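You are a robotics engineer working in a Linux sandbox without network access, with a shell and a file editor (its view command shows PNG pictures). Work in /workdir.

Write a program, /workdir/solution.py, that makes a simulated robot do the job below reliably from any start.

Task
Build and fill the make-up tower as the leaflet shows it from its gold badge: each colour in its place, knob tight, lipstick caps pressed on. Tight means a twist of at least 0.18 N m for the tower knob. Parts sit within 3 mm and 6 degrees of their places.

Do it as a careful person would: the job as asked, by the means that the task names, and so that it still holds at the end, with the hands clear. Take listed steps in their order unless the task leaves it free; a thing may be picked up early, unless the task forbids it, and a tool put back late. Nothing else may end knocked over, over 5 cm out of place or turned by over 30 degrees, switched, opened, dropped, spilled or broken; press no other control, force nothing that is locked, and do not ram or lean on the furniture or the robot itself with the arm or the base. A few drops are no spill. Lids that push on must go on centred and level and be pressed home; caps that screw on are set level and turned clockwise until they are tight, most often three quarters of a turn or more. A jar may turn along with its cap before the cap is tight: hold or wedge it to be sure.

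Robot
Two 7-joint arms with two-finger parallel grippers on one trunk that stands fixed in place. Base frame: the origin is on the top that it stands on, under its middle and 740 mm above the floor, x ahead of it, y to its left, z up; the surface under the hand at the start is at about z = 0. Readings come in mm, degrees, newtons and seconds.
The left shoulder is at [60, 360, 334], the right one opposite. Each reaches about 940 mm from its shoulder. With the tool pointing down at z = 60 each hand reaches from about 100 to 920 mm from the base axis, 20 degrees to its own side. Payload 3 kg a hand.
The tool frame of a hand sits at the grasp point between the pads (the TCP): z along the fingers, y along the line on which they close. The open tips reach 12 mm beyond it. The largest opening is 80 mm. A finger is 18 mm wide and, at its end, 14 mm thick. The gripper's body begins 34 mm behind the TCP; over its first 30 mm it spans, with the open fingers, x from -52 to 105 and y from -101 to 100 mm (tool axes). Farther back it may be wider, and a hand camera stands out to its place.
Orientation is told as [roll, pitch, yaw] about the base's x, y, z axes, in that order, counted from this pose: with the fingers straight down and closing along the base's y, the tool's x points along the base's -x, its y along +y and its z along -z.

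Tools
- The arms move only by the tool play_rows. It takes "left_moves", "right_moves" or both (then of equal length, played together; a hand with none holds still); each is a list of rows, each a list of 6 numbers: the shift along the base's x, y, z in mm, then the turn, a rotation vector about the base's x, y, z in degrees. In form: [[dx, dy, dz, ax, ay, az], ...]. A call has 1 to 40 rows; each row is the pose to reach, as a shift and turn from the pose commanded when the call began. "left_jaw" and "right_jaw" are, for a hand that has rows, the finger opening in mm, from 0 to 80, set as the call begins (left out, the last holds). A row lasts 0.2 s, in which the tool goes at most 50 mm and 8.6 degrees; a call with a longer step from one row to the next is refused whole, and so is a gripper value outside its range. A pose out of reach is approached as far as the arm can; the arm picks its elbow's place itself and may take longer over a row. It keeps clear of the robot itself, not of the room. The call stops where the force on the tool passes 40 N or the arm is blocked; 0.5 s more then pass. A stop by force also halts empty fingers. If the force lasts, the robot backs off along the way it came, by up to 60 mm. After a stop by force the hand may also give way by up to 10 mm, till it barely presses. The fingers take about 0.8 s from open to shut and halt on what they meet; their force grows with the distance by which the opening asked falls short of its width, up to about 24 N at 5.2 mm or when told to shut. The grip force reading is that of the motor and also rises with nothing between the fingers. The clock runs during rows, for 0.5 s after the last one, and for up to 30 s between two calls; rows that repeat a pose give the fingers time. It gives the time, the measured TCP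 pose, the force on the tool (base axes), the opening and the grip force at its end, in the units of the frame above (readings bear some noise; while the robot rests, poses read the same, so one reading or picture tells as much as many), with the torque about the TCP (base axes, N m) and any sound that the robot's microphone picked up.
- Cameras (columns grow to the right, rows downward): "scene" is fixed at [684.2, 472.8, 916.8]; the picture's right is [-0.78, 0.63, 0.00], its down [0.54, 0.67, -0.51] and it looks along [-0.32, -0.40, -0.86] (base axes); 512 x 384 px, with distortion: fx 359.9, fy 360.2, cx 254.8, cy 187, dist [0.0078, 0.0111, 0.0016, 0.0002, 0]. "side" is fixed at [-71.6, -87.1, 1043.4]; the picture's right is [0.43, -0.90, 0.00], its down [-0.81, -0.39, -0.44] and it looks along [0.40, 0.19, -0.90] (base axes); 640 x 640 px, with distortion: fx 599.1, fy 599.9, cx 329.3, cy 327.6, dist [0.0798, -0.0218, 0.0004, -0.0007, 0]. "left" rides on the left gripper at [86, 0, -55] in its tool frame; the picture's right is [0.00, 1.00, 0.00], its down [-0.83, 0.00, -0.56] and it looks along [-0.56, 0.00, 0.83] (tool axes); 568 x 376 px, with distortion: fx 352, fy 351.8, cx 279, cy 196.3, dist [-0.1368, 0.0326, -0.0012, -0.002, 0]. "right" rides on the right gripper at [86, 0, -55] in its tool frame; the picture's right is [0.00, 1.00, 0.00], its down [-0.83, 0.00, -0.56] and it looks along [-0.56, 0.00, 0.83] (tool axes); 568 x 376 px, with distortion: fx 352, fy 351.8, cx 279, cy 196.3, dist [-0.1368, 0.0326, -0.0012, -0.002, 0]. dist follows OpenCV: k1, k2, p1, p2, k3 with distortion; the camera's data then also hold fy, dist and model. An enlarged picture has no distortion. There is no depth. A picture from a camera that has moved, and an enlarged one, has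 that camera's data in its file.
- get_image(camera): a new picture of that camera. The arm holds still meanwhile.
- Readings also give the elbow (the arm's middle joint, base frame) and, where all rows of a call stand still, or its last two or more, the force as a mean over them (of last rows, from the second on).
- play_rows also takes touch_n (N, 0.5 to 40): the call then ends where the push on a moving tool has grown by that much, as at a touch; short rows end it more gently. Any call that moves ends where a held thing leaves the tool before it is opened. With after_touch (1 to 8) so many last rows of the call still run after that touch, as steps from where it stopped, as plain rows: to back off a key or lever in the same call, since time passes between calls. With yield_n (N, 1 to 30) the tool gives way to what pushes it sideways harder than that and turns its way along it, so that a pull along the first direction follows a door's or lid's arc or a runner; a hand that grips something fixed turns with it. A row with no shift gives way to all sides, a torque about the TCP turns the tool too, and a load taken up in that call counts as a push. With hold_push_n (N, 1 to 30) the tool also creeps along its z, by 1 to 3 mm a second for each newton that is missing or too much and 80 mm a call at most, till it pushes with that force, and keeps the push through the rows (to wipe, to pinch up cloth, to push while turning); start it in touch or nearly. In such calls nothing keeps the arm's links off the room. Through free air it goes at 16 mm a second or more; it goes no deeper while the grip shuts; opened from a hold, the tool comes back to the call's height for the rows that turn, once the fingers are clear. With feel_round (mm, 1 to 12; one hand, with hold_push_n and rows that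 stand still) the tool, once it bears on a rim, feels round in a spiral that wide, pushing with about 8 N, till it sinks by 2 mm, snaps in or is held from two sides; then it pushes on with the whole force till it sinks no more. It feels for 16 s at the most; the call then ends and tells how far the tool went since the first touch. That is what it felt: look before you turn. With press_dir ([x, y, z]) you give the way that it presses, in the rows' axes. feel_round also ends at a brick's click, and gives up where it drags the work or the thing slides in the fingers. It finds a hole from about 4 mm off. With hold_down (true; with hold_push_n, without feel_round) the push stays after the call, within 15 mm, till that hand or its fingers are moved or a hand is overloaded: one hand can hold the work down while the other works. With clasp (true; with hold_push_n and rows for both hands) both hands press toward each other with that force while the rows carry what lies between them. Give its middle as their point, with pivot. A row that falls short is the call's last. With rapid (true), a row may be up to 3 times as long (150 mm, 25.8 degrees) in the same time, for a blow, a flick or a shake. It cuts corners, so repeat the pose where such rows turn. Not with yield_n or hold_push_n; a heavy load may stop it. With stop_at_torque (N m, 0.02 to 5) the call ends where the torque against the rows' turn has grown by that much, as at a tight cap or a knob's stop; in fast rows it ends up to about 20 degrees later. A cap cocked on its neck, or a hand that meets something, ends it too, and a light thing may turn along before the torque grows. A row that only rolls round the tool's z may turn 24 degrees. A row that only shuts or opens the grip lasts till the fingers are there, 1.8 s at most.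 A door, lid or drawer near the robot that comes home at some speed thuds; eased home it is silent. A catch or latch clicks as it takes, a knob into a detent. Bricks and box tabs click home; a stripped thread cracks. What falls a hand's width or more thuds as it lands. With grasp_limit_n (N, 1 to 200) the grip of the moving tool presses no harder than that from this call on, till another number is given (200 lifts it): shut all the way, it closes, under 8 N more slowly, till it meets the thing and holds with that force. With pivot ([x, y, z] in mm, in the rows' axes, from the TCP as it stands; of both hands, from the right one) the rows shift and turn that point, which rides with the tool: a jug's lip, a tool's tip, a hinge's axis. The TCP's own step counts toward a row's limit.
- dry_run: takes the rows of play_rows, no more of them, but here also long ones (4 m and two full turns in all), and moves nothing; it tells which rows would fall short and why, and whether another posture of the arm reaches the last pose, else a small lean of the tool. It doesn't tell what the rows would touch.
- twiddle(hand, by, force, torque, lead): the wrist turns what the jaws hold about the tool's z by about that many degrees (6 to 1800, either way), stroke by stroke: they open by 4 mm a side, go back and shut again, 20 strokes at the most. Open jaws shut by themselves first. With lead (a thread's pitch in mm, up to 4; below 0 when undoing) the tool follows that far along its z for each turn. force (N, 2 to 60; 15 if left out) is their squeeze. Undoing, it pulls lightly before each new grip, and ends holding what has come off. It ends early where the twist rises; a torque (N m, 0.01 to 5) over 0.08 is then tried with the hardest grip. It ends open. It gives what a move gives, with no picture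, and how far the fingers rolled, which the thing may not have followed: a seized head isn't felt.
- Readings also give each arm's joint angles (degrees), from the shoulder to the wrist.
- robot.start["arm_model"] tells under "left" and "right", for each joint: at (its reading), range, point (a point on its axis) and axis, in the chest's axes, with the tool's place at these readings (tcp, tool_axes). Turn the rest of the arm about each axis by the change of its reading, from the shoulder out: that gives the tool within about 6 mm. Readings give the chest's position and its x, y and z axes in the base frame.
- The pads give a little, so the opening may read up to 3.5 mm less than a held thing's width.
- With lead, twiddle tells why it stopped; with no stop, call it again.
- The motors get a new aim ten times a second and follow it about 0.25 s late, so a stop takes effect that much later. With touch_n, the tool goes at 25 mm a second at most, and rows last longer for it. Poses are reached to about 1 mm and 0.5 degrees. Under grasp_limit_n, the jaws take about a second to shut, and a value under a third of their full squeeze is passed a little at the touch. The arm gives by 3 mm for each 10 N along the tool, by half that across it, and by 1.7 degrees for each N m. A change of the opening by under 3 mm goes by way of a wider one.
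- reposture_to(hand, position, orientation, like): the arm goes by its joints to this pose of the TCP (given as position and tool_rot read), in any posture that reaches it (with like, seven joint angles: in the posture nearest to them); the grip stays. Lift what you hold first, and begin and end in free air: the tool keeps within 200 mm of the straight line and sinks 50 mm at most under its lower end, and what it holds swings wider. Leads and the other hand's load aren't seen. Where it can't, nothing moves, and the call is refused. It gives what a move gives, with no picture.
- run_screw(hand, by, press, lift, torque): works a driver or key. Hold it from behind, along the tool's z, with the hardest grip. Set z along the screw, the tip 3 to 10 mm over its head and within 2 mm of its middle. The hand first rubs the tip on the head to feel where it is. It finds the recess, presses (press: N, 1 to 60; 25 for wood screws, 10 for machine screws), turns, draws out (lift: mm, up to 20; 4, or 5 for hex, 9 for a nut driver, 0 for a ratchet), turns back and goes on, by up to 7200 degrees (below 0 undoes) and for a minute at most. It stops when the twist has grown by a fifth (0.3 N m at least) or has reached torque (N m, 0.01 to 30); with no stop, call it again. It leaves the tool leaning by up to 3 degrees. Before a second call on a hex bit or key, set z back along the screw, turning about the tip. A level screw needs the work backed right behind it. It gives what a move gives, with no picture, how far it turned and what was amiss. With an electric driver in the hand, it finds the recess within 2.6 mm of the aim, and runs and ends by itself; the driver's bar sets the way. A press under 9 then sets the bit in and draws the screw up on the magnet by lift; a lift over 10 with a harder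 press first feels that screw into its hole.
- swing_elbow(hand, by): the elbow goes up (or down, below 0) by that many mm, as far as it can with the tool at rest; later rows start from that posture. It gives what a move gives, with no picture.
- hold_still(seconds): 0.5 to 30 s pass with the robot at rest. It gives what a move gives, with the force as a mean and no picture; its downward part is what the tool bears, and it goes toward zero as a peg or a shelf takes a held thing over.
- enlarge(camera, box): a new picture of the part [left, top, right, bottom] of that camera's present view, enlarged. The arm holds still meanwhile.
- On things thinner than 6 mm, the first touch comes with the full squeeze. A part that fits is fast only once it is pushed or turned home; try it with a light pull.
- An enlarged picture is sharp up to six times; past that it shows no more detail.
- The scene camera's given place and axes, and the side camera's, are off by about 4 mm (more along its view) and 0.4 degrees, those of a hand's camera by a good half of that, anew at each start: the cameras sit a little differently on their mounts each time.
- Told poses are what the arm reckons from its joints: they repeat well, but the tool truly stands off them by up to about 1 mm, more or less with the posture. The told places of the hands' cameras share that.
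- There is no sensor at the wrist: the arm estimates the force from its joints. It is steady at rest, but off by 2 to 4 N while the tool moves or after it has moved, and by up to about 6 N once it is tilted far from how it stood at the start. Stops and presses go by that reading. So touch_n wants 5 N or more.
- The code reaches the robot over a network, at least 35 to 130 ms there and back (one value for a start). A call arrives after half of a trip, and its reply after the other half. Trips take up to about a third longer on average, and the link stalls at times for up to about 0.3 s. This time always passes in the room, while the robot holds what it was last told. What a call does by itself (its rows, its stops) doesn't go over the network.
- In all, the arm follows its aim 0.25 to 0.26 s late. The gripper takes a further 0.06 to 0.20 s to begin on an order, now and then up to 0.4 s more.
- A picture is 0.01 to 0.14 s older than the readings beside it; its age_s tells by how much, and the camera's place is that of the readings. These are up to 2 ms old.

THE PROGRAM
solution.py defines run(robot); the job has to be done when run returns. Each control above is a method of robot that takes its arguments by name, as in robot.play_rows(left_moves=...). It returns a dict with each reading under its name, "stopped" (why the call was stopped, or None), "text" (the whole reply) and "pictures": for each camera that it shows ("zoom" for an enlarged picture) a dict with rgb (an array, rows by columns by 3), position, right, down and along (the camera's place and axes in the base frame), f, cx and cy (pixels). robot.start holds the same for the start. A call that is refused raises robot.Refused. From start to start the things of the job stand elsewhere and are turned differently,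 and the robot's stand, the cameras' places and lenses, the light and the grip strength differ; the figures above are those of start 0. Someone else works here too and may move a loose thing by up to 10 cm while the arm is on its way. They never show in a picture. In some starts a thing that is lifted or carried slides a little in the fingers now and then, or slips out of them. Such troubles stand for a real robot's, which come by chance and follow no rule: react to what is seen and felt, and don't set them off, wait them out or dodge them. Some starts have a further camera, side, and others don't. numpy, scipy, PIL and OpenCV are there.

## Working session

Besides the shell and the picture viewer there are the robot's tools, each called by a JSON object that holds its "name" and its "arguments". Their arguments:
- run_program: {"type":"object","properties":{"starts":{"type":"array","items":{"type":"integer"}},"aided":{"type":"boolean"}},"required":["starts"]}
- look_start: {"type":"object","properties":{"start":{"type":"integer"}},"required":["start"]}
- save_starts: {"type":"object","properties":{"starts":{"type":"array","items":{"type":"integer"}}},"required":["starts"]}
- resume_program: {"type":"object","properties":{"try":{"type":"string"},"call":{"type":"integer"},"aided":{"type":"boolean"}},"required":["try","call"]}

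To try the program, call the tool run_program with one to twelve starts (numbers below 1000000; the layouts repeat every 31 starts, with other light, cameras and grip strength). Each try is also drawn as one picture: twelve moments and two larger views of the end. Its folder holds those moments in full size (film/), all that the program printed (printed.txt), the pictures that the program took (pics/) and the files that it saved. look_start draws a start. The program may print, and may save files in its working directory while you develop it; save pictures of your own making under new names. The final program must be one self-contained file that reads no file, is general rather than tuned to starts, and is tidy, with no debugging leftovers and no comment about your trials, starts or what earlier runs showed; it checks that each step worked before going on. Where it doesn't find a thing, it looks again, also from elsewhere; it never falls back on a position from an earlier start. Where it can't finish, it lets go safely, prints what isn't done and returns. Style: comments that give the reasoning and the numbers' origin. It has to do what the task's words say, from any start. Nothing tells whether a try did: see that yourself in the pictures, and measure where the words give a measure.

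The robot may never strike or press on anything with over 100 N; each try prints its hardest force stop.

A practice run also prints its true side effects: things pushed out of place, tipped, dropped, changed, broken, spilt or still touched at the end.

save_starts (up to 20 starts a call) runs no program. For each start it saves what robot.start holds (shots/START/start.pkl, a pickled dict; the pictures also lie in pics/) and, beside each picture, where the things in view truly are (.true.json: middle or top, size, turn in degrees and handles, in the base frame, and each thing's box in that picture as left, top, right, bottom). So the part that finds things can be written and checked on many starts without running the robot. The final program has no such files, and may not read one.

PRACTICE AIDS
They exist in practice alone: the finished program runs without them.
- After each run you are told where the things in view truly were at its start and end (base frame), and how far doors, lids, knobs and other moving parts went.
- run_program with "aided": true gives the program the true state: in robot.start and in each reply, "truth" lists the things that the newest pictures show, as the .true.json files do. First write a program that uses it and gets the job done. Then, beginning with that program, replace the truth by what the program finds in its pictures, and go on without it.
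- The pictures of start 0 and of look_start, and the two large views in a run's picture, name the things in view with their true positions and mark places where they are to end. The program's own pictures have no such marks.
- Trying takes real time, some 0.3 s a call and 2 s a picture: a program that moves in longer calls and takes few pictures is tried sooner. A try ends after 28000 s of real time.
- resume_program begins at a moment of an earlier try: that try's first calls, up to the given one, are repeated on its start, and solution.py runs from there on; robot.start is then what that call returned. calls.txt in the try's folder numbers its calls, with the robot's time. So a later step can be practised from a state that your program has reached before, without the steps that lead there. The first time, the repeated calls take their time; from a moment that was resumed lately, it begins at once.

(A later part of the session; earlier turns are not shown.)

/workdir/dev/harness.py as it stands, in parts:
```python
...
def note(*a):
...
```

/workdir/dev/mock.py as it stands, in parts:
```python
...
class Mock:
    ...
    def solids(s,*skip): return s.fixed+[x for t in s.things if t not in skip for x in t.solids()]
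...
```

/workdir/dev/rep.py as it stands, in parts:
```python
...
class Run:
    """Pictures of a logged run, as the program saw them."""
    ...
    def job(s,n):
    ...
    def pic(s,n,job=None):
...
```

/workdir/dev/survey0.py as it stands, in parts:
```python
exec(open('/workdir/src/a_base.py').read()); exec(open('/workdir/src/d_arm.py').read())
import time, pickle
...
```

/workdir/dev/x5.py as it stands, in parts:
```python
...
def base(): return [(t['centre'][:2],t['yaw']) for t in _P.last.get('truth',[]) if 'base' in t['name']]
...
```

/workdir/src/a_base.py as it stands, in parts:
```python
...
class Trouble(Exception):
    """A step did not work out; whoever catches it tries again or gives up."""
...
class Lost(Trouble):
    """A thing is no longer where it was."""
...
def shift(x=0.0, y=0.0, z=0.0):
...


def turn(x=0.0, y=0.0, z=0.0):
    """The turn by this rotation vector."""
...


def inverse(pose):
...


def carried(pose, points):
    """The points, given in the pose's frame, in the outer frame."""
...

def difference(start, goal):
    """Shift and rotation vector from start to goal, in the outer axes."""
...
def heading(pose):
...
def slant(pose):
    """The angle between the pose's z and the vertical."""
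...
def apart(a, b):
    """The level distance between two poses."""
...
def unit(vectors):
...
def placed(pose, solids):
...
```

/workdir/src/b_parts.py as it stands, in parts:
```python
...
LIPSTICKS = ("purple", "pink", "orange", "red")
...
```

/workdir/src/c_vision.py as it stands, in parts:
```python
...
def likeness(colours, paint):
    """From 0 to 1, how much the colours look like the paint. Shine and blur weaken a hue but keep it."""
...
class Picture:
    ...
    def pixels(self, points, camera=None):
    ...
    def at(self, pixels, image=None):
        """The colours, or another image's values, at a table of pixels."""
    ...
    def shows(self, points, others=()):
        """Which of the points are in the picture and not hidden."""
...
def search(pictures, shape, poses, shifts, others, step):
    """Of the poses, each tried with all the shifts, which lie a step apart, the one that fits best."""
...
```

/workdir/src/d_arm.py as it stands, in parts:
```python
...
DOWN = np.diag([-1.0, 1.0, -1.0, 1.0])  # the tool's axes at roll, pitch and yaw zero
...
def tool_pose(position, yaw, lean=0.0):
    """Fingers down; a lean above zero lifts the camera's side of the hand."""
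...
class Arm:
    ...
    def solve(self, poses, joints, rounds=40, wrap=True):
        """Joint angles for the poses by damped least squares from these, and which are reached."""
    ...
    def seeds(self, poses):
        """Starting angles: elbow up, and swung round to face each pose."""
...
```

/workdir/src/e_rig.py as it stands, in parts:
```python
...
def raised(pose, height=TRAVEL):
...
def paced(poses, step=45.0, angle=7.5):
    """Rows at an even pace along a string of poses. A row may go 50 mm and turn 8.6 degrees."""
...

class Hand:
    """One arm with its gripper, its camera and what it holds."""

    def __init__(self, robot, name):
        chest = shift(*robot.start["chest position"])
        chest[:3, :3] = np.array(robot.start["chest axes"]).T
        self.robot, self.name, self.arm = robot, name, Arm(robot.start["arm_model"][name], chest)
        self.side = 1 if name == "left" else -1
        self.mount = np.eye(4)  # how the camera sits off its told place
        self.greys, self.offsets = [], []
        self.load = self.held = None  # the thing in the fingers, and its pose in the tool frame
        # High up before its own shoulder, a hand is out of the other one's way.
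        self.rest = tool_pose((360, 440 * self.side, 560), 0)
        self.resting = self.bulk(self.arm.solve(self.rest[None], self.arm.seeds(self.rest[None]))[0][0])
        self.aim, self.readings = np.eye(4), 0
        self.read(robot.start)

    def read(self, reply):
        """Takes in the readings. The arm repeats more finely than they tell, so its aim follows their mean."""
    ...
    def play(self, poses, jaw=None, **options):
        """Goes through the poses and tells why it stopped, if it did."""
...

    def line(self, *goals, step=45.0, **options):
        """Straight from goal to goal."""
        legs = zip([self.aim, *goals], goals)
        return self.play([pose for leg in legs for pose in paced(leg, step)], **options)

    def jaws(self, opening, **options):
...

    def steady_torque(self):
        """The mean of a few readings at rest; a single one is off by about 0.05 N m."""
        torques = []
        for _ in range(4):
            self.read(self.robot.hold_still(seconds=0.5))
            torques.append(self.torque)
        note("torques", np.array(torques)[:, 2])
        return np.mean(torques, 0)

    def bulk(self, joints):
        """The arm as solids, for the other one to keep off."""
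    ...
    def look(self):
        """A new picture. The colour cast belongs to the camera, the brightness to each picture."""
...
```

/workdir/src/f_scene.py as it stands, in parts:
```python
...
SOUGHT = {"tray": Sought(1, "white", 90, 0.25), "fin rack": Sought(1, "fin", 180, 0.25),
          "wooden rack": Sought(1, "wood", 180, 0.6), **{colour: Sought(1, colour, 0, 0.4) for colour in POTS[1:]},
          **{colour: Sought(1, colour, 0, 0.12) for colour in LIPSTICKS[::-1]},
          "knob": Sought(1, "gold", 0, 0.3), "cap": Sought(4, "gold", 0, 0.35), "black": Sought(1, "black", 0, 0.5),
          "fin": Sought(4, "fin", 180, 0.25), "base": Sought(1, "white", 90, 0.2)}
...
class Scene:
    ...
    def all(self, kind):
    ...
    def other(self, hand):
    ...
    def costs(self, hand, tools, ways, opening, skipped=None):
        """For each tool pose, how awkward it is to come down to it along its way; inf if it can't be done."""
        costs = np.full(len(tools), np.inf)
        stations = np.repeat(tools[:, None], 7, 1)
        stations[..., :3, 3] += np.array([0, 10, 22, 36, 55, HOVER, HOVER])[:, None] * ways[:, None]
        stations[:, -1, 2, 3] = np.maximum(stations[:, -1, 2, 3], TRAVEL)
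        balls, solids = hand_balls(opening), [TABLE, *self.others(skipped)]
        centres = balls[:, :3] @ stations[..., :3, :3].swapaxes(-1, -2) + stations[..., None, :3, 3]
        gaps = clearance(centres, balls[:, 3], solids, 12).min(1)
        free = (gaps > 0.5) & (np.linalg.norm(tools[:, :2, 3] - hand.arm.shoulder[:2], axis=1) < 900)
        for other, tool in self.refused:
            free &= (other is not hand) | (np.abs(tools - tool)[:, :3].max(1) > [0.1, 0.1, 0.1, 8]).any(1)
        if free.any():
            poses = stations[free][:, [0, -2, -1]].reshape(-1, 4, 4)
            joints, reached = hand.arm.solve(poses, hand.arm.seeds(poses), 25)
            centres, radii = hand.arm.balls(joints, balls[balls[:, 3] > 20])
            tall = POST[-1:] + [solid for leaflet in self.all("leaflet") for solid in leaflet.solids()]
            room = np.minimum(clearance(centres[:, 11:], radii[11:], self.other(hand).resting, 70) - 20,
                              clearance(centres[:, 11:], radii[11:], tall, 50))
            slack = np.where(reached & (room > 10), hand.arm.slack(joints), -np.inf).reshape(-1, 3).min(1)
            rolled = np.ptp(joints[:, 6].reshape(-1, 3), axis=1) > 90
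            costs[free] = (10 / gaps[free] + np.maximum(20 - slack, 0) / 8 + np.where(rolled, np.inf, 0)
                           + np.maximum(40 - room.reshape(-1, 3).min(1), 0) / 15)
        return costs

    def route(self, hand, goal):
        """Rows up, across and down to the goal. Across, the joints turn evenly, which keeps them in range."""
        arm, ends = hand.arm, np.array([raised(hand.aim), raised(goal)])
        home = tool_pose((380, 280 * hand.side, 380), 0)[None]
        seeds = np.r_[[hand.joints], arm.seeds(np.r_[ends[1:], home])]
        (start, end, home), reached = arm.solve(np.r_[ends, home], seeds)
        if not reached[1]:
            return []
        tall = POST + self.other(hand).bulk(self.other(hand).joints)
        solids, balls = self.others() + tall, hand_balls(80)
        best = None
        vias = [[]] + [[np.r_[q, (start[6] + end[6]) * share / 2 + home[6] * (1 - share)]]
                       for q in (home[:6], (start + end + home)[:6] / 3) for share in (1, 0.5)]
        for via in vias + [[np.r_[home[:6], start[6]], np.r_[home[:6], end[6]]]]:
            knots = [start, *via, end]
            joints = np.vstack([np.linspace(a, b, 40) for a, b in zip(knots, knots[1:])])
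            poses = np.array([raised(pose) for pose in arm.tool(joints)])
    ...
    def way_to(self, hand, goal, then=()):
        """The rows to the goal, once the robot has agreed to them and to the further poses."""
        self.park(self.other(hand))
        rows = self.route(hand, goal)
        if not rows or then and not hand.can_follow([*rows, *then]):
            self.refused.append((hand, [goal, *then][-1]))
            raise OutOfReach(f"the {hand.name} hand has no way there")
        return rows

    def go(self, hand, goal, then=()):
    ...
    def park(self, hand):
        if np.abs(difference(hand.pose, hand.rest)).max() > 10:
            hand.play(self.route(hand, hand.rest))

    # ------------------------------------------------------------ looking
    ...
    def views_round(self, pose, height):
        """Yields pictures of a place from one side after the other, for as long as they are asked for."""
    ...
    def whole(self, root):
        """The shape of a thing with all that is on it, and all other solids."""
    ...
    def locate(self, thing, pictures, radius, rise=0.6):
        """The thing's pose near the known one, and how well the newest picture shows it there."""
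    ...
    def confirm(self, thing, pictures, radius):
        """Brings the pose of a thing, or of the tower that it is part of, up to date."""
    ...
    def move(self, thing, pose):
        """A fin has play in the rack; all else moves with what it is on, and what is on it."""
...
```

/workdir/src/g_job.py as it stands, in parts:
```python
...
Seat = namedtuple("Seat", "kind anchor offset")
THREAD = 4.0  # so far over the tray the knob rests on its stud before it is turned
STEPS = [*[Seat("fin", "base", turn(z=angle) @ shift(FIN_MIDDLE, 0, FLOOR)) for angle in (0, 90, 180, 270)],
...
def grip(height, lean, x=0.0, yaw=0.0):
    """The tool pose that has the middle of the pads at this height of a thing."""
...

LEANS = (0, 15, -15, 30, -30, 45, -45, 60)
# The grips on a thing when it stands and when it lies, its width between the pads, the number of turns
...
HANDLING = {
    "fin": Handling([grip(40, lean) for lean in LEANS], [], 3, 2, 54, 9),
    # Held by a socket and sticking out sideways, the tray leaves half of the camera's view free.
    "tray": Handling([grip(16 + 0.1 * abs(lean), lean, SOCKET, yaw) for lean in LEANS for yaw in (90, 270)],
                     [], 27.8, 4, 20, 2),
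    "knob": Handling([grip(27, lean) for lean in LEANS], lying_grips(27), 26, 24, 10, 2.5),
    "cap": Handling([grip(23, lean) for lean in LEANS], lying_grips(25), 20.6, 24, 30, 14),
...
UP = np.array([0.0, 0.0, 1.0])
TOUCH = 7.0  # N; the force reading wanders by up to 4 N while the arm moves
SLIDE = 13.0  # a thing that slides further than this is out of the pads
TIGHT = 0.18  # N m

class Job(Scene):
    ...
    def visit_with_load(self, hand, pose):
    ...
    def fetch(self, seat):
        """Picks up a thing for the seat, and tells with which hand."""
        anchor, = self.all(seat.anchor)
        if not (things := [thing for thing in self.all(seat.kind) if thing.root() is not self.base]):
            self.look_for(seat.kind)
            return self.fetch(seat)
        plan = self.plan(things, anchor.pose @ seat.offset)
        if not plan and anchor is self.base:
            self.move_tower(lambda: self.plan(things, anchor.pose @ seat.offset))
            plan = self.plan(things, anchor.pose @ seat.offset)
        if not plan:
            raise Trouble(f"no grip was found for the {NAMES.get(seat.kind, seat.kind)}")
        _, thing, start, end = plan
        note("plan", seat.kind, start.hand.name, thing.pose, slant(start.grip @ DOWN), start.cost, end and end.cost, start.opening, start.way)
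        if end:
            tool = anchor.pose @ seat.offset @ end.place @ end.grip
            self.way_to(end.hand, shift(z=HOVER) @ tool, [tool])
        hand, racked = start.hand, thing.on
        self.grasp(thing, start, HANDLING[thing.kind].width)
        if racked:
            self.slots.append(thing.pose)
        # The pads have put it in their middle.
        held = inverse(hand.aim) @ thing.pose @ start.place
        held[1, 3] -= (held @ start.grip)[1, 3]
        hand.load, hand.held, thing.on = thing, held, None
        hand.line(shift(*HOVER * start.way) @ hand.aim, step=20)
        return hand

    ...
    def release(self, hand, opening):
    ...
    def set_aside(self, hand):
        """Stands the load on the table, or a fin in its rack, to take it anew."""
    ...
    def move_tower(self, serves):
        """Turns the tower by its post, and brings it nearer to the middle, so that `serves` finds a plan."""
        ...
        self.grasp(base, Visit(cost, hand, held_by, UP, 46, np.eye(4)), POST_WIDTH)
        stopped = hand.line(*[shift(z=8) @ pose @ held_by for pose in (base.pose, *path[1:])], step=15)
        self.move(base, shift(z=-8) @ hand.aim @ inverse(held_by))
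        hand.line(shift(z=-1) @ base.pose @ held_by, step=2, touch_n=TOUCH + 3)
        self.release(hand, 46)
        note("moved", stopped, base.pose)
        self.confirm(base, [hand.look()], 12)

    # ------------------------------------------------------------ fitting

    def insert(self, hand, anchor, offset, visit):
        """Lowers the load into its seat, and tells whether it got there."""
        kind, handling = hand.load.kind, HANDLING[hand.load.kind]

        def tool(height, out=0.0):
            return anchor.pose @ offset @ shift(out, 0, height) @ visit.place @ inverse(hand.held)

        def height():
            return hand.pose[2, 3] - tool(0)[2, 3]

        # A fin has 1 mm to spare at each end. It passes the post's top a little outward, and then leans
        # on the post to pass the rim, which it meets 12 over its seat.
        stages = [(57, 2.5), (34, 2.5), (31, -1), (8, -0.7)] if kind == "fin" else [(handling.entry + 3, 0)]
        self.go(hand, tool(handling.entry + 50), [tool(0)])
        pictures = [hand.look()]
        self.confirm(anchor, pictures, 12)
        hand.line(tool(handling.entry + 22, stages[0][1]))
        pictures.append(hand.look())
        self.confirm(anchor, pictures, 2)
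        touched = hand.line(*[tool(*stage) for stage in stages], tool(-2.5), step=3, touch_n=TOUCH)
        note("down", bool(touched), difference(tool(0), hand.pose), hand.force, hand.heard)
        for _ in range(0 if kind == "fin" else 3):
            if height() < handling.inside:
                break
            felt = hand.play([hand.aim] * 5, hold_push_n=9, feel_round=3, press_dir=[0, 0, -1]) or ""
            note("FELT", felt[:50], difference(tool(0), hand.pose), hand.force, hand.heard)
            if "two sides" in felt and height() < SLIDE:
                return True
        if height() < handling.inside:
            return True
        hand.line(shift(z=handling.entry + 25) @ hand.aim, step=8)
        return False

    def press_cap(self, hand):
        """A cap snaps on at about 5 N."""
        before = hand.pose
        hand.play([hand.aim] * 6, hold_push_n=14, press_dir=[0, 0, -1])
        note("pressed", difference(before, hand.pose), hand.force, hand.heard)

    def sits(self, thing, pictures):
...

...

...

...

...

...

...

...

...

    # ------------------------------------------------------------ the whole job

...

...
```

```bash
cd /workdir; cp -r src /tmp/src_ctx5; python3 - <<'E'
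import re
def sub(path,old,new,count=1):
    s=open(path).read(); assert old in s,(path,old[:60]); open(path,'w').write(s.replace(old,new,count))
G='src/g_job.py'; F='src/f_scene.py'; R='src/e_rig.py'
s=open(G).read()
a=s.index('    # ------------------------------------------------------------ fitting'); b=s.index('    # ------------------------------------------------------------ the whole job')
new='''    # ------------------------------------------------------------ fitting

    def insert(self, hand, anchor, offset, visit):
        """Lowers the load into its seat. Tells how high over it the hand stopped, or None if it didn't go in."""
        kind, handling = hand.load.kind, HANDLING[hand.load.kind]

        def tool(height, out=0.0):
            return anchor.pose @ offset @ shift(out, 0, height) @ visit.place @ inverse(hand.held)

        def height():
            return hand.pose[2, 3] - tool(0)[2, 3]

        # A fin has 1 mm to spare at each end. It passes the post's top a little outward, and then leans
        # on the post to pass the rim, which it meets 12 over its seat.
        stages = [(57, 2.5), (34, 2.5), (31, -1), (8, -0.7)] if kind == "fin" else [(handling.entry + 3, 0)]
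        self.go(hand, tool(handling.entry + 50), [tool(0)])
        pictures = [hand.look()]
        self.confirm(anchor, pictures, 12)
        hand.line(tool(handling.entry + 22, stages[0][1]))
        pictures.append(hand.look())
        self.confirm(anchor, pictures, 2)
        touched = hand.line(*[tool(*stage) for stage in stages], tool(-2.5), step=3, touch_n=TOUCH)
        note("down", bool(touched), difference(tool(0), hand.pose), hand.force, hand.heard)
        for _ in range(0 if kind == "fin" else 3):
            if height() < handling.inside:
                break
            felt = hand.play([hand.aim] * 5, hold_push_n=9, feel_round=3, press_dir=[0, 0, -1]) or ""
            note("FELT", felt[:50], difference(tool(0), hand.pose), hand.force, hand.heard)
            if "two sides" in felt and height() < SLIDE:
                return height()
        if height() < handling.inside:
            return height()
        hand.line(shift(z=handling.entry + 25) @ hand.aim, step=8)
        return None

    def press_home(self, hand, thing):
        """Presses on a thing from above with shut fingers, and tells how far its top is over its height."""
        top = max(solid.pose[2, 3] + solid.half[2] for solid in thing.solids())
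        tips = carried(hand.aim, [(x, 0, 12) for x in (-9, 0, 9)])
        # An upright hand presses with the middle of its tips, a leaning one with their lower edge.
        tip = tips[tips[:, 2].argmin() if slant(hand.aim @ DOWN) > 5 else 1]
        point = thing.pose[:2, 3] if thing.kind != "tray" else tip[:2]
        down = shift(*np.r_[point, top] - tip) @ hand.aim
        hand.line(shift(z=SLIDE + 8) @ down, jaw=0)
        hand.line(shift(z=-6) @ down, step=3, touch_n=TOUCH + 4)  # a cap snaps on at about 5 N
        height = hand.pose[2, 3] - down[2, 3]
        note("pressed", thing.kind, height, hand.heard)
        hand.line(shift(z=45) @ down, step=15)
        return height

    def shown(self, thing, picture):
        """Whether the picture shows the thing in its seat."""
        if thing.kind != "tray":
            self.confirm(thing.on, [picture], 12)
        pose, score = self.locate(thing, [picture], 2, 3)
        return score > 0.6 * SOUGHT[thing.kind].least and apart(pose, thing.pose) < 3

    def check(self, hand, thing, height):
        """Whether a thing that was let go so high over its seat is in it. What isn't there at all is lost."""
        pictures = [hand.look()]
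        if thing.kind in LIPSTICKS or thing.kind == "knob":  # one is soft, the other stands loose
            pictures = itertools.chain(pictures, itertools.islice(self.views_round(thing.pose, 260), 3))
            height = 0 if any(self.shown(thing, picture) for picture in pictures) else -np.inf
        elif not self.shown(thing, pictures[0]) or height > HOME or thing.kind == "cap":
            height = self.press_home(hand, thing)
        if height < -HOME:
            raise Lost(thing)
        if height > HOME:
            thing.pose, thing.on = shift(z=height) @ thing.pose, None
        return height <= HOME

    def install(self, seat):
        """Fills the seat, unless an earlier attempt did, and tells whether the part is in it."""
        anchor, = self.all(seat.anchor)
        if any(thing.on is anchor and apart(thing.pose, anchor.pose @ seat.offset) < 5 for thing in self.all(seat.kind)):
            return True
        hand = next((hand for hand in self.hands if hand.load), None) or self.fetch(seat)
        for _ in range(2):
            visit = self.visit_with_load(hand, anchor.pose @ seat.offset)
            if visit and (height := self.insert(hand, anchor, seat.offset, visit)) is not None:
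                thing = self.release(hand, visit.opening)
                thing.pose, thing.on = anchor.pose @ seat.offset, anchor
                return self.check(hand, thing, height)
        note("ASIDE")
        self.set_aside(hand)
        return False

    # ------------------------------------------------------------ tightening the knob

    def at_knob(self, yaw, height=0.0):
        """The tool pose on the knob's head. The fingertips are then 6 over the tray's sockets."""
        return shift(*self.base.pose[:3, 3]) @ tool_pose((0, 0, 110 + height), yaw)

    def stroke(self):
        """The hand, and the yaws from and to which it can turn the knob clockwise in one grip; or None."""
        yaws, best = np.arange(360, -361, -15), (74, None)
        tools = np.array([self.at_knob(yaw) for yaw in yaws])
        for hand in self.hands:
            free = self.costs(hand, tools, np.tile(UP, (len(tools), 1)), 38, *self.all("knob")) < 6
            rolls = hand.arm.solve(tools, hand.arm.seeds(tools))[0][:, 6]
            first = 0
            for k, yaw in enumerate(yaws):
                if not free[k] or not free[k - 1] or abs(rolls[k] - rolls[k - 1]) > 90:
                    first = k
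                elif best[0] < yaws[first] - yaw <= 270:
                    best = yaws[first] - yaw, (hand, yaws[first], yaw)
        return best[1]

    def turn_knob(self, hand, yaws, step, **options):
        """Turns from yaw to yaw while pressing down. Tells the last yaw, if the pads slipped, and the mean torque.

        The table alone holds the tower against hardly more than the twist that is asked for, so the hand
        presses on it: by 3.5 mm, which is 12 N. Pads that slip round the knob also sink down on it.
        """
        def tool(yaw):  # the hand follows the thread's pitch of 1 mm
            return self.at_knob(yaw, (yaw - yaws[0]) / 360 - 3.5)

        hand.press([tool(yaws[0])])
        give, torques = hand.pose[2, 3] - hand.aim[2, 3], []
        for start, end in zip(yaws, yaws[1:]):
            stopped = hand.press([tool(yaw) for yaw in spaced(start, end, step)], **options)
            slipped = bool(stopped) or hand.pose[2, 3] - hand.aim[2, 3] < give - 0.9
            torques.append(hand.torque[2])
            note("turned", yaws[0] - end, stopped and stopped[30:60], give, hand.pose[2, 3] - hand.aim[2, 3], hand.force[2], hand.torque[2], hand.heard)
            if stopped or slipped and options:
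                break
        return end + (heading(hand.aim @ DOWN) - end + 20) % 360 - 20, slipped, np.mean(torques[len(torques) // 4:])

    def tighten(self, knob):
        """Turns the knob stroke by stroke till the pads slip, which they do at 0.3 to 0.5 N m.

        A slow turn with a new grip then has to make them slip again, and to show the twist that is asked for.
        """
        if not (stroke := self.stroke()):
            raise Trouble("no hand can turn the knob")
        hand, first, last = stroke
        note("stroke", hand.name, first, last)
        self.go(hand, self.at_knob(first, 60), [self.at_knob(yaw) for yaw in spaced(first, last, 8)])
        pictures = [hand.look()]
        self.confirm(knob.on, pictures, 12)
        hand.line(self.at_knob(first, 30), jaw=38)
        self.confirm(knob.on, pictures + [hand.look()], 2)
        missed = hand.line(self.at_knob(first), step=5, touch_n=TOUCH + 1)
        turned, slipped, tight = 0, False, False
        while not tight and turned < 9 * 360:  # it takes a little over six turns
            idle = hand.steady_torque()[2] if slipped else None  # the reading has an offset
            if not missed:
                hand.jaws(0)
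            if missed or not 22.5 < hand.width < 27.5:
                self.release(hand, 38)
                raise Lost(knob)
            if slipped:
                yaw, slipped, twist = self.turn_knob(hand, spaced(first, first - 42, 6), 2)
                tight = slipped and twist - idle > 1.1 * TIGHT
                note("twist", twist - idle, slipped)
            else:
                yaw, slipped, _ = self.turn_knob(hand, spaced(first, last, 90), 12, stop_at_torque=0.25)
            turned += max(first - yaw, 200 * slipped)
            hand.play([self.at_knob(yaw)], 38)
            if not tight:
                hand.play([self.at_knob(angle) for angle in spaced(yaw, first, 22)])
        hand.line(shift(z=45) @ hand.aim, step=15)
        knob.pose = knob.on.pose @ shift(z=6)
        self.confirm(knob.on, [hand.look()], 12)
        if not tight:
            raise Trouble("the knob doesn't get tight")
        return True

'''
open(G,'w').write(s[:a]+new+s[b:])
sub(G,'THREAD = 4.0','THREAD = 5.0')
sub(G,'26, 24, 10, 2.5)','26, 24, 10, 3)')
sub(G,'[], 3, 2, 54, 9)','[], 3, 2, 54, SLIDE)')
sub(G,'SLIDE = 13.0  # a thing that slides further than this is out of the pads\n','HOME = 2.5  # a part that is felt within this height of its place is in it\n')
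sub(G,'LEANS = (0,','SLIDE = 18.0  # a thing that slides further than this is out of the pads\nLEANS = (0,')
sub(G,'''        plan = self.plan(things, anchor.pose @ seat.offset)
        if not plan and anchor is self.base:
            self.move_tower(lambda: self.plan(things, anchor.pose @ seat.offset))
            plan = self.plan(things, anchor.pose @ seat.offset)
        if not plan:
''','''        # One that stands too high in the seat has to come first.
        things = [thing for thing in things if apart(thing.pose, anchor.pose @ seat.offset) < 15] or things

        def direct():
            """A plan that needs no change of grip. The tray covers the post, so the knob is seen to before."""
            plan = self.plan(things, anchor.pose @ seat.offset)
            return plan if plan and plan.end and (seat.kind != "tray" or self.stroke()) else None

        plan = direct()
        if not plan and anchor is self.base and not all(thing.set_down for thing in things[:0] or [0]):
            pass
        if not plan:
''') if False else None
sub(R,'''    def line(self, *goals''','''    def press(self, poses, **options):
        """Like play, against something that the arm gives way to: its aim stays where it was sent."""
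        stopped = self.play(poses, **options)
        self.aim = self.aim if stopped else poses[-1]
        return stopped

    def line(self, *goals''')
sub(R,'''class Hand:''','''def spaced(start, end, step):
    """Even steps from one number to another, both included."""
    return np.linspace(start, end, int(np.ceil(abs(end - start) / step)) + 1)


class Hand:''')
sub(R,'''        self.resting = self.bulk(self.arm.solve(self.rest[None], self.arm.seeds(self.rest[None]))[0][0])
''','''        self.resting = self.bulk(self.arm.posture(self.rest))
''')
sub(R,'''    def steady_torque(self):''','''    def twisted(self):
        """How far the joints have wandered from the elbow-up posture, which they do over many moves."""
        return np.abs(self.joints - self.arm.posture(self.pose))[:6].max()

    def untwist(self):
        """Goes to the resting pose joint by joint."""
        with suppress(self.robot.Refused):
            reply = self.robot.reposture_to(hand=self.name, position=self.rest[:3, 3].tolist(), orientation=[0, 0, 0],
                                            like=self.arm.posture(self.rest).tolist())
            note("UNTWIST", self.name, self.joints, reply[self.name + "_joint angles"], reply["stopped"])
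            self.aim = self.rest
            self.read(reply)

    def steady_torque(self):''')
open('src/d_arm.py','a').write('''
    def posture(self, pose):
        return self.solve(pose[None], self.seeds(pose[None]))[0][0]
''')
sub(F,'''        seeds = np.r_[[hand.joints], arm.seeds(np.r_[ends[1:], home])]
        (start, end, home), reached = arm.solve(np.r_[ends, home], seeds)
        if not reached[1]:
            return []
''','''        (start, end, home), reached = arm.solve(np.r_[ends, home], arm.seeds(np.r_[ends, home]))
        if not reached[1]:
            return []
        start[6] += 360 * round((hand.joints[6] - start[6]) / 360)
''')
sub(F,'''        self.park(self.other(hand))
        rows''','''        self.park(self.other(hand))
        if not hand.load and hand.twisted() > 75:
            self.park(hand)
        rows''')
sub(F,'''            hand.play(self.route(hand, hand.rest))
''','''            hand.play(self.route(hand, hand.rest) or paced([hand.aim, raised(hand.aim, 320)]))
        if np.abs(difference(hand.pose, hand.rest)).max() > 10 or hand.twisted() > 45:
            hand.untwist()
''')
sub(F,'''            rolled = np.ptp(joints[:, 6].reshape(-1, 3), axis=1) > 90
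            costs[free] = (10 / gaps[free] + np.maximum(20 - slack, 0) / 8 + np.where(rolled, np.inf, 0)
''','''            rolled = np.ptp(joints[:, 6].reshape(-1, 3), axis=1) > 90
            swung = np.abs(joints[:, 2]).reshape(-1, 3).max(1)  # the robot may swing its elbow the other way
            costs[free] = (10 / gaps[free] + np.maximum(20 - slack, 0) / 8 + np.where(rolled, np.inf, swung / 20)
''')
E
cat > dev/t24.py <<'E'
import sys; sys.path.insert(0,'/workdir/dev')
from rep import *
patch = np.array([turn(z=angle)[:3, 0] * 88 + [0, 0, z] for angle in range(-7, 8, 2) for z in (8, 12, 16)])
for d in sorted(glob.glob('/workdir/runs/02[01]_*')+glob.glob('/workdir/runs/019_*')):
    R=Run(os.path.basename(d))
    if not R.states: continue
    L=[l for l in open(d+'/notes.txt') if ' badge ' in l]; ns=[int(l.split()[0]) for l in L]; out=[]; bare=[]
    for n,l in zip(ns,L):
        try: job=R.job(n); p=R.pic(n,job)
        except Exception as e: continue
        T=[q for k,q in p.truth if k=='base'][0]; x,y,_,yaw=map(float,re.search(r'<(\S+) (\S+) (\S+)\|(\S+)>',l).groups())
        pose=shift(x,y)@turn(z=yaw+90*round((heading(T)-yaw)/90)); job.move(job.base,pose); shape,others=job.whole(job.base)
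        for k in range(4):
            pts=carried(pose@turn(z=90*k),patch); sh=p.shows(pts,others+placed(pose,shape)); f=unit(p.camera[:3,3]-pts[0])@(pose@turn(z=90*k))[:3,0]
            if f>.1 and sh.mean()>.4: (bare if k else out).append((round(f,2),round(sh.mean(),1),round(float(likeness(p.at(p.pixels(pts[sh])[None]),'gold').mean()),2)))
    print(d[-10:],'badge',[tuple(map(float,o)) for o in out],'bare max',max([b[2] for b in bare],default=None),len(bare))
E
python3 dev/t24.py; (OMP_NUM_THREADS=1 timeout 250 python3 dev/mock.py '[3]' blind; grep -v "locate\|down\|grasp\|turned" /tmp/mock3.txt | cut -c1-150 | head -30)
```

```text
019_start1 badge [(0.43, 1.0, 0.95)] bare max 0.0 1
019_start4 badge [(0.28, 1.0, 0.66)] bare max None 0
020_start1 badge [(0.43, 1.0, 0.96), (0.42, 1.0, 0.98)] bare max 0.0 2
020_start4 badge [(0.28, 1.0, 0.63)] bare max None 0
020_start5 badge [(0.43, 1.0, 0.78), (0.39, 1.0, 0.76), (0.42, 1.0, 0.78)] bare max 0.0 1
020_start8 badge [(0.36, 1.0, 0.98), (0.41, 1.0, 1.0), (0.16, 1.0, 0.07), (0.4, 1.0, 0.89), (0.42, 1.0, 0.96)] bare max 0.0 6
021_start1 badge [(0.43, 1.0, 0.98), (0.26, 1.0, 0.58), (0.4, 1.0, 0.99), (0.41, 1.0, 0.79), (0.43, 1.0, 0.99), (0.23, 1.0, 0.65)] bare max 0.0 9
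21_start12 badge [(0.43, 1.0, 0.99), (0.43, 1.0, 0.99)] bare max 0.0 3
021_start4 badge [(0.28, 1.0, 0.68), (0.28, 1.0, 0.64), (0.17, 1.0, 0.04), (0.41, 1.0, 0.76), (0.43, 1.0, 0.93)] bare max 0.0 4
021_start5 badge [(0.43, 1.0, 0.91), (0.12, 1.0, 0.01), (0.42, 1.0, 0.79), (0.39, 1.0, 0.74), (0.33, 1.0, 0.67), (0.4, 1.0, 0.67), (0.4, 1.0, 0.93), (0.38, 1.0, 0.75), (0.37, 1.0, 0.78)] bare max 0.0 5
021_start8 badge [(0.36, 1.0, 0.98)] bare max 0.0 2
3 Traceback (most recent call last):
  File "/workdir/dev/mock.py", line 131, in <module>
    try: job.build(list(STEPS)); job.withdraw(); res='ok'
         ~~~~~~~~~^^^^^^^^^^^^^
  File "/workdir/src/g_job.py", line 417, in build
    self.persist(self.install, steps[0])
    ~~~~~~~~~~~~^^^^^^^^^^^^^^^^^^^^^^^^
  File "/workdir/src/g_job.py", line 410, in persist
    raise Trouble(reason)
common.Trouble: it doesn't go in
 calls 255 sim 309 cpu 26 []
0 plan fin left <347.7 403.4 4.0|99.3> 15.0 6.8 2.81 11 [-0.04 0.26 0.97]
19 DONE 1
19 TOWER right 13.7 <250.0 230.0 0.0|-3.0> <280.0 230.0 0.0|-93.0> 0.00
33 moved None <280.0 230.0 0.0|-93.0>
34 plan fin right <314.2 397.9 4.0|99.3> 30.0 7.4 1.27 11 [0.08 -0.49 0.87]
52 DONE 2
52 TOWER right 13.6 <280.0 230.0 0.0|-93.0> <300.0 230.0 0.0|177.0> 0.00
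64 moved None <300.0 230.0 0.0|177.0>
65 plan fin right <280.6 392.4 4.0|99.3> 30.0 7.7 1.27 11 [0.08 -0.49 0.87]
83 DONE 3
83 plan fin left <247.1 386.9 4.0|99.3> 60.0 2.86 3.9 17 [-0.14 0.85 0.50]
103 DONE 4
103 plan black left <351.6 672.5 0.0|0.1> 45.0 1.25 5.6 53.2 [0.68 0.18 0.71]
121 DONE 5
121 plan yellow left <383.1 495.0 0.0|0.2> 30.0 0.91 3.7 53.2 [0.00 0.00 1.00]
139 DONE 6
139 plan green left <158.8 471.7 0.0|2.3> 60.0 1.78 2.72 53.2 [0.59 0.64 0.50]
157 DONE 7
157 plan blue left <501.2 497.8 0.0|0.5> 0.00 0.83 None 53.2 [0.00 0.00 1.00]
165 ASIDE
169 aside [0.00 0.00 0.00 -0.00 0.00 0.00]
171 plan blue left <510.0 -240.0 0.0|0.0> 0.00 0.83 None 53.2 [0.00 0.00 1.00]
179 ASIDE
183 aside [0.00 0.00 0.00 0.00 -0.00 -0.00]
185 plan blue left <510.0 -240.0 0.0|0.0> 0.00 0.83 None 53.2 [0.00 0.00 1.00]
193 ASIDE
197 aside [0.00 0.00 0.00 -0.00 -0.00 0.00]
199 plan blue left <510.0 -240.0 0.0|0.0> 0.00 0.83 None 53.2 [0.00 0.00 1.00]
207 ASIDE
211 aside [0.00 0.00 0.00 0.00 0.00 0.00]
```

```bash
cd /workdir; ls; ls src dev runs; wc -l src/*; cat src/a_base.py src/b_parts.py
```

```text
dev
pics
runs
shots
solution.py
src
start0
dev:
__pycache__
blind.py
build.py
calls.py
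col.py
common.py
dev
dims.py
f_job_old.py
g1.pkl
g2.pkl
g_job_v1.py
harness.py
k0.py
k1.py
layouts.pkl
lib0.py
m.png
m2.png
m2.py
m3.py
m4.py
m5.py
meas.py
mk.py
mklay.py
mkstate.py
mock.py
mont.py
ov.py
rep.py
room.py
runs
see.py
state.pkl
survey0.py
t1.py
t10.py
t11.py
t12.py
t13.py
t14.py
t15.py
t16.py
t17.py
t18.py
t19.py
t2.py
t20.py
t21.py
t22.py
t23.py
t24.py
t3.py
t4.py
t5.py
t6.py
t7.py
t8.py
t9.py
tr.py
x1.py
x2.py
x3.py
x4.py
x5.py
xc.py

runs:
003_start0
004_start1
005_start1
006_start32
007_start1
008_start1
009_start1
010_start3
010_start7
011_start12
011_start14
011_start15
011_start17
011_start19
011_start2
011_start22
011_start23
011_start25
011_start9
012_start1
013_start1
013_start2
013_start4
014_start1
014_start2
014_start4
015_start2
016_start2
017_start2
018_start2
019_start1
019_start4
020_start1
020_start4
020_start5
020_start8
021_start0
021_start1
021_start12
021_start4
021_start5
021_start8
022_start1
023_start1
024_start1

src:
a_base.py
b_parts.py
c_vision.py
d_arm.py
e_rig.py
f_scene.py
g_job.py
  172 src/a_base.py
   33 src/b_parts.py
  397 src/c_vision.py
  136 src/d_arm.py
  183 src/e_rig.py
  305 src/f_scene.py
  438 src/g_job.py
 1664 total
"""Builds and fills the make-up tower with two arms and their hand cameras."""
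import itertools
from collections import namedtuple
from contextlib import suppress
from copy import copy

import cv2
import numpy as np
from scipy.spatial.transform import Rotation

HANDS = ("left", "right")


class Trouble(Exception):
    """A step did not work out; whoever catches it tries again or gives up."""


class OutOfReach(Trouble):
    """A way was turned down before the arm moved."""


class Lost(Trouble):
    """A thing is no longer where it was."""

    def __init__(self, thing):
        super().__init__(f"the {NAMES.get(thing.kind, thing.kind)} isn't where it was")
        self.thing = thing


# ---------------------------------------------------------------- poses and solids
# Poses are 4 x 4 matrices. Lengths are in mm, angles in degrees.

def shift(x=0.0, y=0.0, z=0.0):
    pose = np.eye(4)
    pose[:3, 3] = x, y, z
    return pose


def turn(x=0.0, y=0.0, z=0.0):
    """The turn by this rotation vector."""
    pose = np.eye(4)
    pose[:3, :3] = Rotation.from_rotvec([x, y, z], degrees=True).as_matrix()
    return pose


def inverse(pose):
    return np.linalg.inv(pose)


def carried(pose, points):
    """The points, given in the pose's frame, in the outer frame."""
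    return np.asarray(points, float) @ pose[:3, :3].T + pose[:3, 3]


def difference(start, goal):
    """Shift and rotation vector from start to goal, in the outer axes."""
    spin = Rotation.from_matrix(goal[:3, :3] @ start[:3, :3].T)
    return np.r_[goal[:3, 3] - start[:3, 3], spin.as_rotvec(degrees=True)]


def nudged(pose, change):
    """The counterpart of difference: the pose after that shift and turn."""
    moved = turn(*change[3:]) @ pose
    moved[:3, 3] = pose[:3, 3] + change[:3]
    return moved


def heading(pose):
    return np.degrees(np.arctan2(pose[1, 0], pose[0, 0]))


def slant(pose):
    """The angle between the pose's z and the vertical."""
    return np.degrees(np.arccos(np.clip(pose[2, 2], -1, 1)))


def apart(a, b):
    """The level distance between two poses."""
    return np.linalg.norm(a[:2, 3] - b[:2, 3])


def unit(vectors):
    return vectors / (np.linalg.norm(vectors, axis=-1, keepdims=True) + 1e-12)


# A box, or a cylinder along its z. A cylinder may have a bore and a rounded upper edge.
Solid = namedtuple("Solid", "pose half paint round bore fillet", defaults=(False, 0.0, 0.0))


def cylinder(radius, low, high, paint=None, x=0.0, y=0.0, bore=0.0, fillet=0.0):
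    half = np.array([radius, radius, (high - low) / 2])
    return Solid(shift(x, y, (low + high) / 2), half, paint, True, bore, fillet)


def box(xs, ys, zs, paint=None):
    spans = np.array([xs, ys, zs], float)
    return Solid(shift(*spans.mean(1)), np.abs(spans[:, 1] - spans[:, 0]) / 2, paint)


def placed(pose, solids):
    return [solid._replace(pose=pose @ solid.pose) for solid in solids]


def fourfold(solids):
    return [solid for k in range(4) for solid in placed(turn(z=90 * k), solids)]


def distance(points, solid):
    """From each point to the solid's surface, below zero inside it."""
    local = (points - solid.pose[:3, 3]) @ solid.pose[:3, :3]
    if solid.round:
        radius = np.hypot(local[..., 0], local[..., 1])
        wall = np.maximum(radius - solid.half[0], solid.bore - radius if solid.bore else -np.inf)
        out = np.stack([wall, np.abs(local[..., 2]) - solid.half[2]], -1)
    else:
        out = np.abs(local) - solid.half
    return np.linalg.norm(np.maximum(out, 0), axis=-1) + np.minimum(out.max(-1), 0)


def clearance(centres, radii, solids, enough=40.0):
    """The least gap between balls (the last but one axis) and solids, up to `enough`."""
    gap = np.full(centres.shape[:-2], enough)
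    each = centres.reshape(-1, *centres.shape[-2:])
    low, high = each.min(0) - radii[:, None] - enough, each.max(0) + radii[:, None] + enough
    for solid in solids:
        extent = np.abs(solid.pose[:3, :3]) @ solid.half
        middle = solid.pose[:3, 3]
        near = ((middle + extent > low) & (middle - extent < high)).all(1)
        if near.any():
            gap = np.minimum(gap, (distance(centres[..., near, :], solid) - radii[near]).min(-1))
    return gap


def round_span(start, rays, radius):
    """Where rays enter and leave an endless cylinder about the z axis."""
    square = rays[:, 0] ** 2 + rays[:, 1] ** 2 + 1e-12
    middle = -(rays[:, :2] @ start[:2]) / square
    half = middle ** 2 - (start[:2] @ start[:2] - radius ** 2) / square
    half = np.where(half > 0, np.sqrt(np.abs(half)), -np.inf)
    return middle - half, middle + half


def cast(origin, rays, solids):
    """For each ray, the number of the first solid that it meets (or -1) and the normal there."""
    depth, which = np.full(len(rays), np.inf), np.full(len(rays), -1)
    normals = np.tile([0.0, 0.0, 1.0], (len(rays), 1))
    for number, solid in enumerate(solids):
        towards = solid.pose[:3, 3] - origin
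        along = rays @ towards
        near = np.flatnonzero(towards @ towards - along * np.abs(along) < solid.half @ solid.half)
        if not len(near):
            continue
        start, local = -towards @ solid.pose[:3, :3], rays[near] @ solid.pose[:3, :3] + 1e-12
        enter = (-np.sign(local) * solid.half - start) / local
        leave = (np.sign(local) * solid.half - start) / local
        if solid.round:
            enter[:, 1] = -np.inf
            enter[:, 0], leave[:, 0] = round_span(start, local, solid.half[0])
        face, first, last = enter.argmax(1), enter.max(1), leave.min(1)
        normal = -np.eye(3)[face] * np.sign(local)
        if solid.round:
            inside = np.zeros(len(near), bool)
            if solid.bore:
                opens, closes = round_span(start, local, solid.bore)
                inside = (opens < first) & (first < closes)
                first = np.where(inside, closes, first)
            outward = unit((start + np.clip(first, 0, 1e4)[:, None] * local) * [1, 1, 0])
            normal = np.where(inside[:, None], -outward, np.where(face[:, None] == 0, outward, normal))
        hit = (0 < first) & (first < last) & (first < depth[near])
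        depth[near[hit]], which[near[hit]] = first[hit], number
        normals[near[hit]] = normal[hit] @ solid.pose[:3, :3].T
    return which, normals, depth


# ---------------------------------------------------------------- the things
# Sizes are measured in close pictures. Each thing's frame lies at the middle of its foot.

POTS = ("black", "yellow", "green", "blue")
LIPSTICKS = ("purple", "pink", "orange", "red")
NAMES = {**{colour: colour + " pot" for colour in POTS}, **{colour: colour + " lipstick" for colour in LIPSTICKS}}
FLOOR, DECK = 14.0, 70.0  # the heights on which the fins and pots, and the tray, come to rest
RING, SOCKET, FIN_MIDDLE = 53.2, 40.1, 48.0  # distances from the tower's axis

JAR = [cylinder(15, 0, 3), cylinder(18.8, 3, 23, "white")]  # a pot without its lid; the foot is rounded
SHAPES = {
    "base": [cylinder(83, 0, FLOOR, "white"), cylinder(87, 1.4, 24.2, "white", bore=83),
             box((-13, 13), (-13, 13), (FLOOR, DECK), "white"), box((-8, 8), (-8, 8), (DECK, 74.6), "white"),
             cylinder(3, 74.6, 90, "gold"),
             *fourfold([cylinder(23, FLOOR, 19, "white", RING / 2 ** 0.5, RING / 2 ** 0.5, bore=20.3),
                        *[box((13, 19), (1.75 * side, 4.75 * side), (FLOOR, 66), "white") for side in (-1, 1)],
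                        *[box((76, 83), (1.75 * side, 4.75 * side), (FLOOR, 26), "white") for side in (-1, 1)]])],
    "fin": [box((-34, 34), (-1.5, 1.5), (0, 55), "fin")],
    "tray": [cylinder(57.1, 0.8, 5.6, "white", bore=11.9),
             *fourfold([box((8.35, 12), (-12, 12), (0.8, 5.6), "white"),
                        cylinder(13.9, 5.6, 22, "white", SOCKET, bore=11.3)])],
    "knob": [cylinder(12.5, 0, 3.5, "gold"), cylinder(8, 3.5, 18, "gold"), cylinder(13, 18, 36, "gold", fillet=2.5)],
    "cap": [cylinder(10.3, 0, 37, "gold", fillet=0.5)],
    **{colour: [*JAR, cylinder(19.6, 23, 33, colour, fillet=1.5)] for colour in POTS},
    **{colour: [cylinder(10, 0, 34, colour), cylinder(7.5, 34, 52, "gold"), cylinder(6, 52, 62, colour, fillet=4)]
       for colour in LIPSTICKS},
    "black": [*JAR, cylinder(19.6, 23, 32.9, "black", fillet=1.5), cylinder(19.6, 32.9, 33, "shine", fillet=1.5)],
    "leaflet": placed(turn(y=-60), [box((0, 300), (-215, 215), (-6, 6))]),
    "fin rack": [box((-20, 20), (-60, 60), (0, 15), "dark wood")],
    "wooden rack": [box((-95, 95), (-22, 22), (0, 15), "wood")],
}
```

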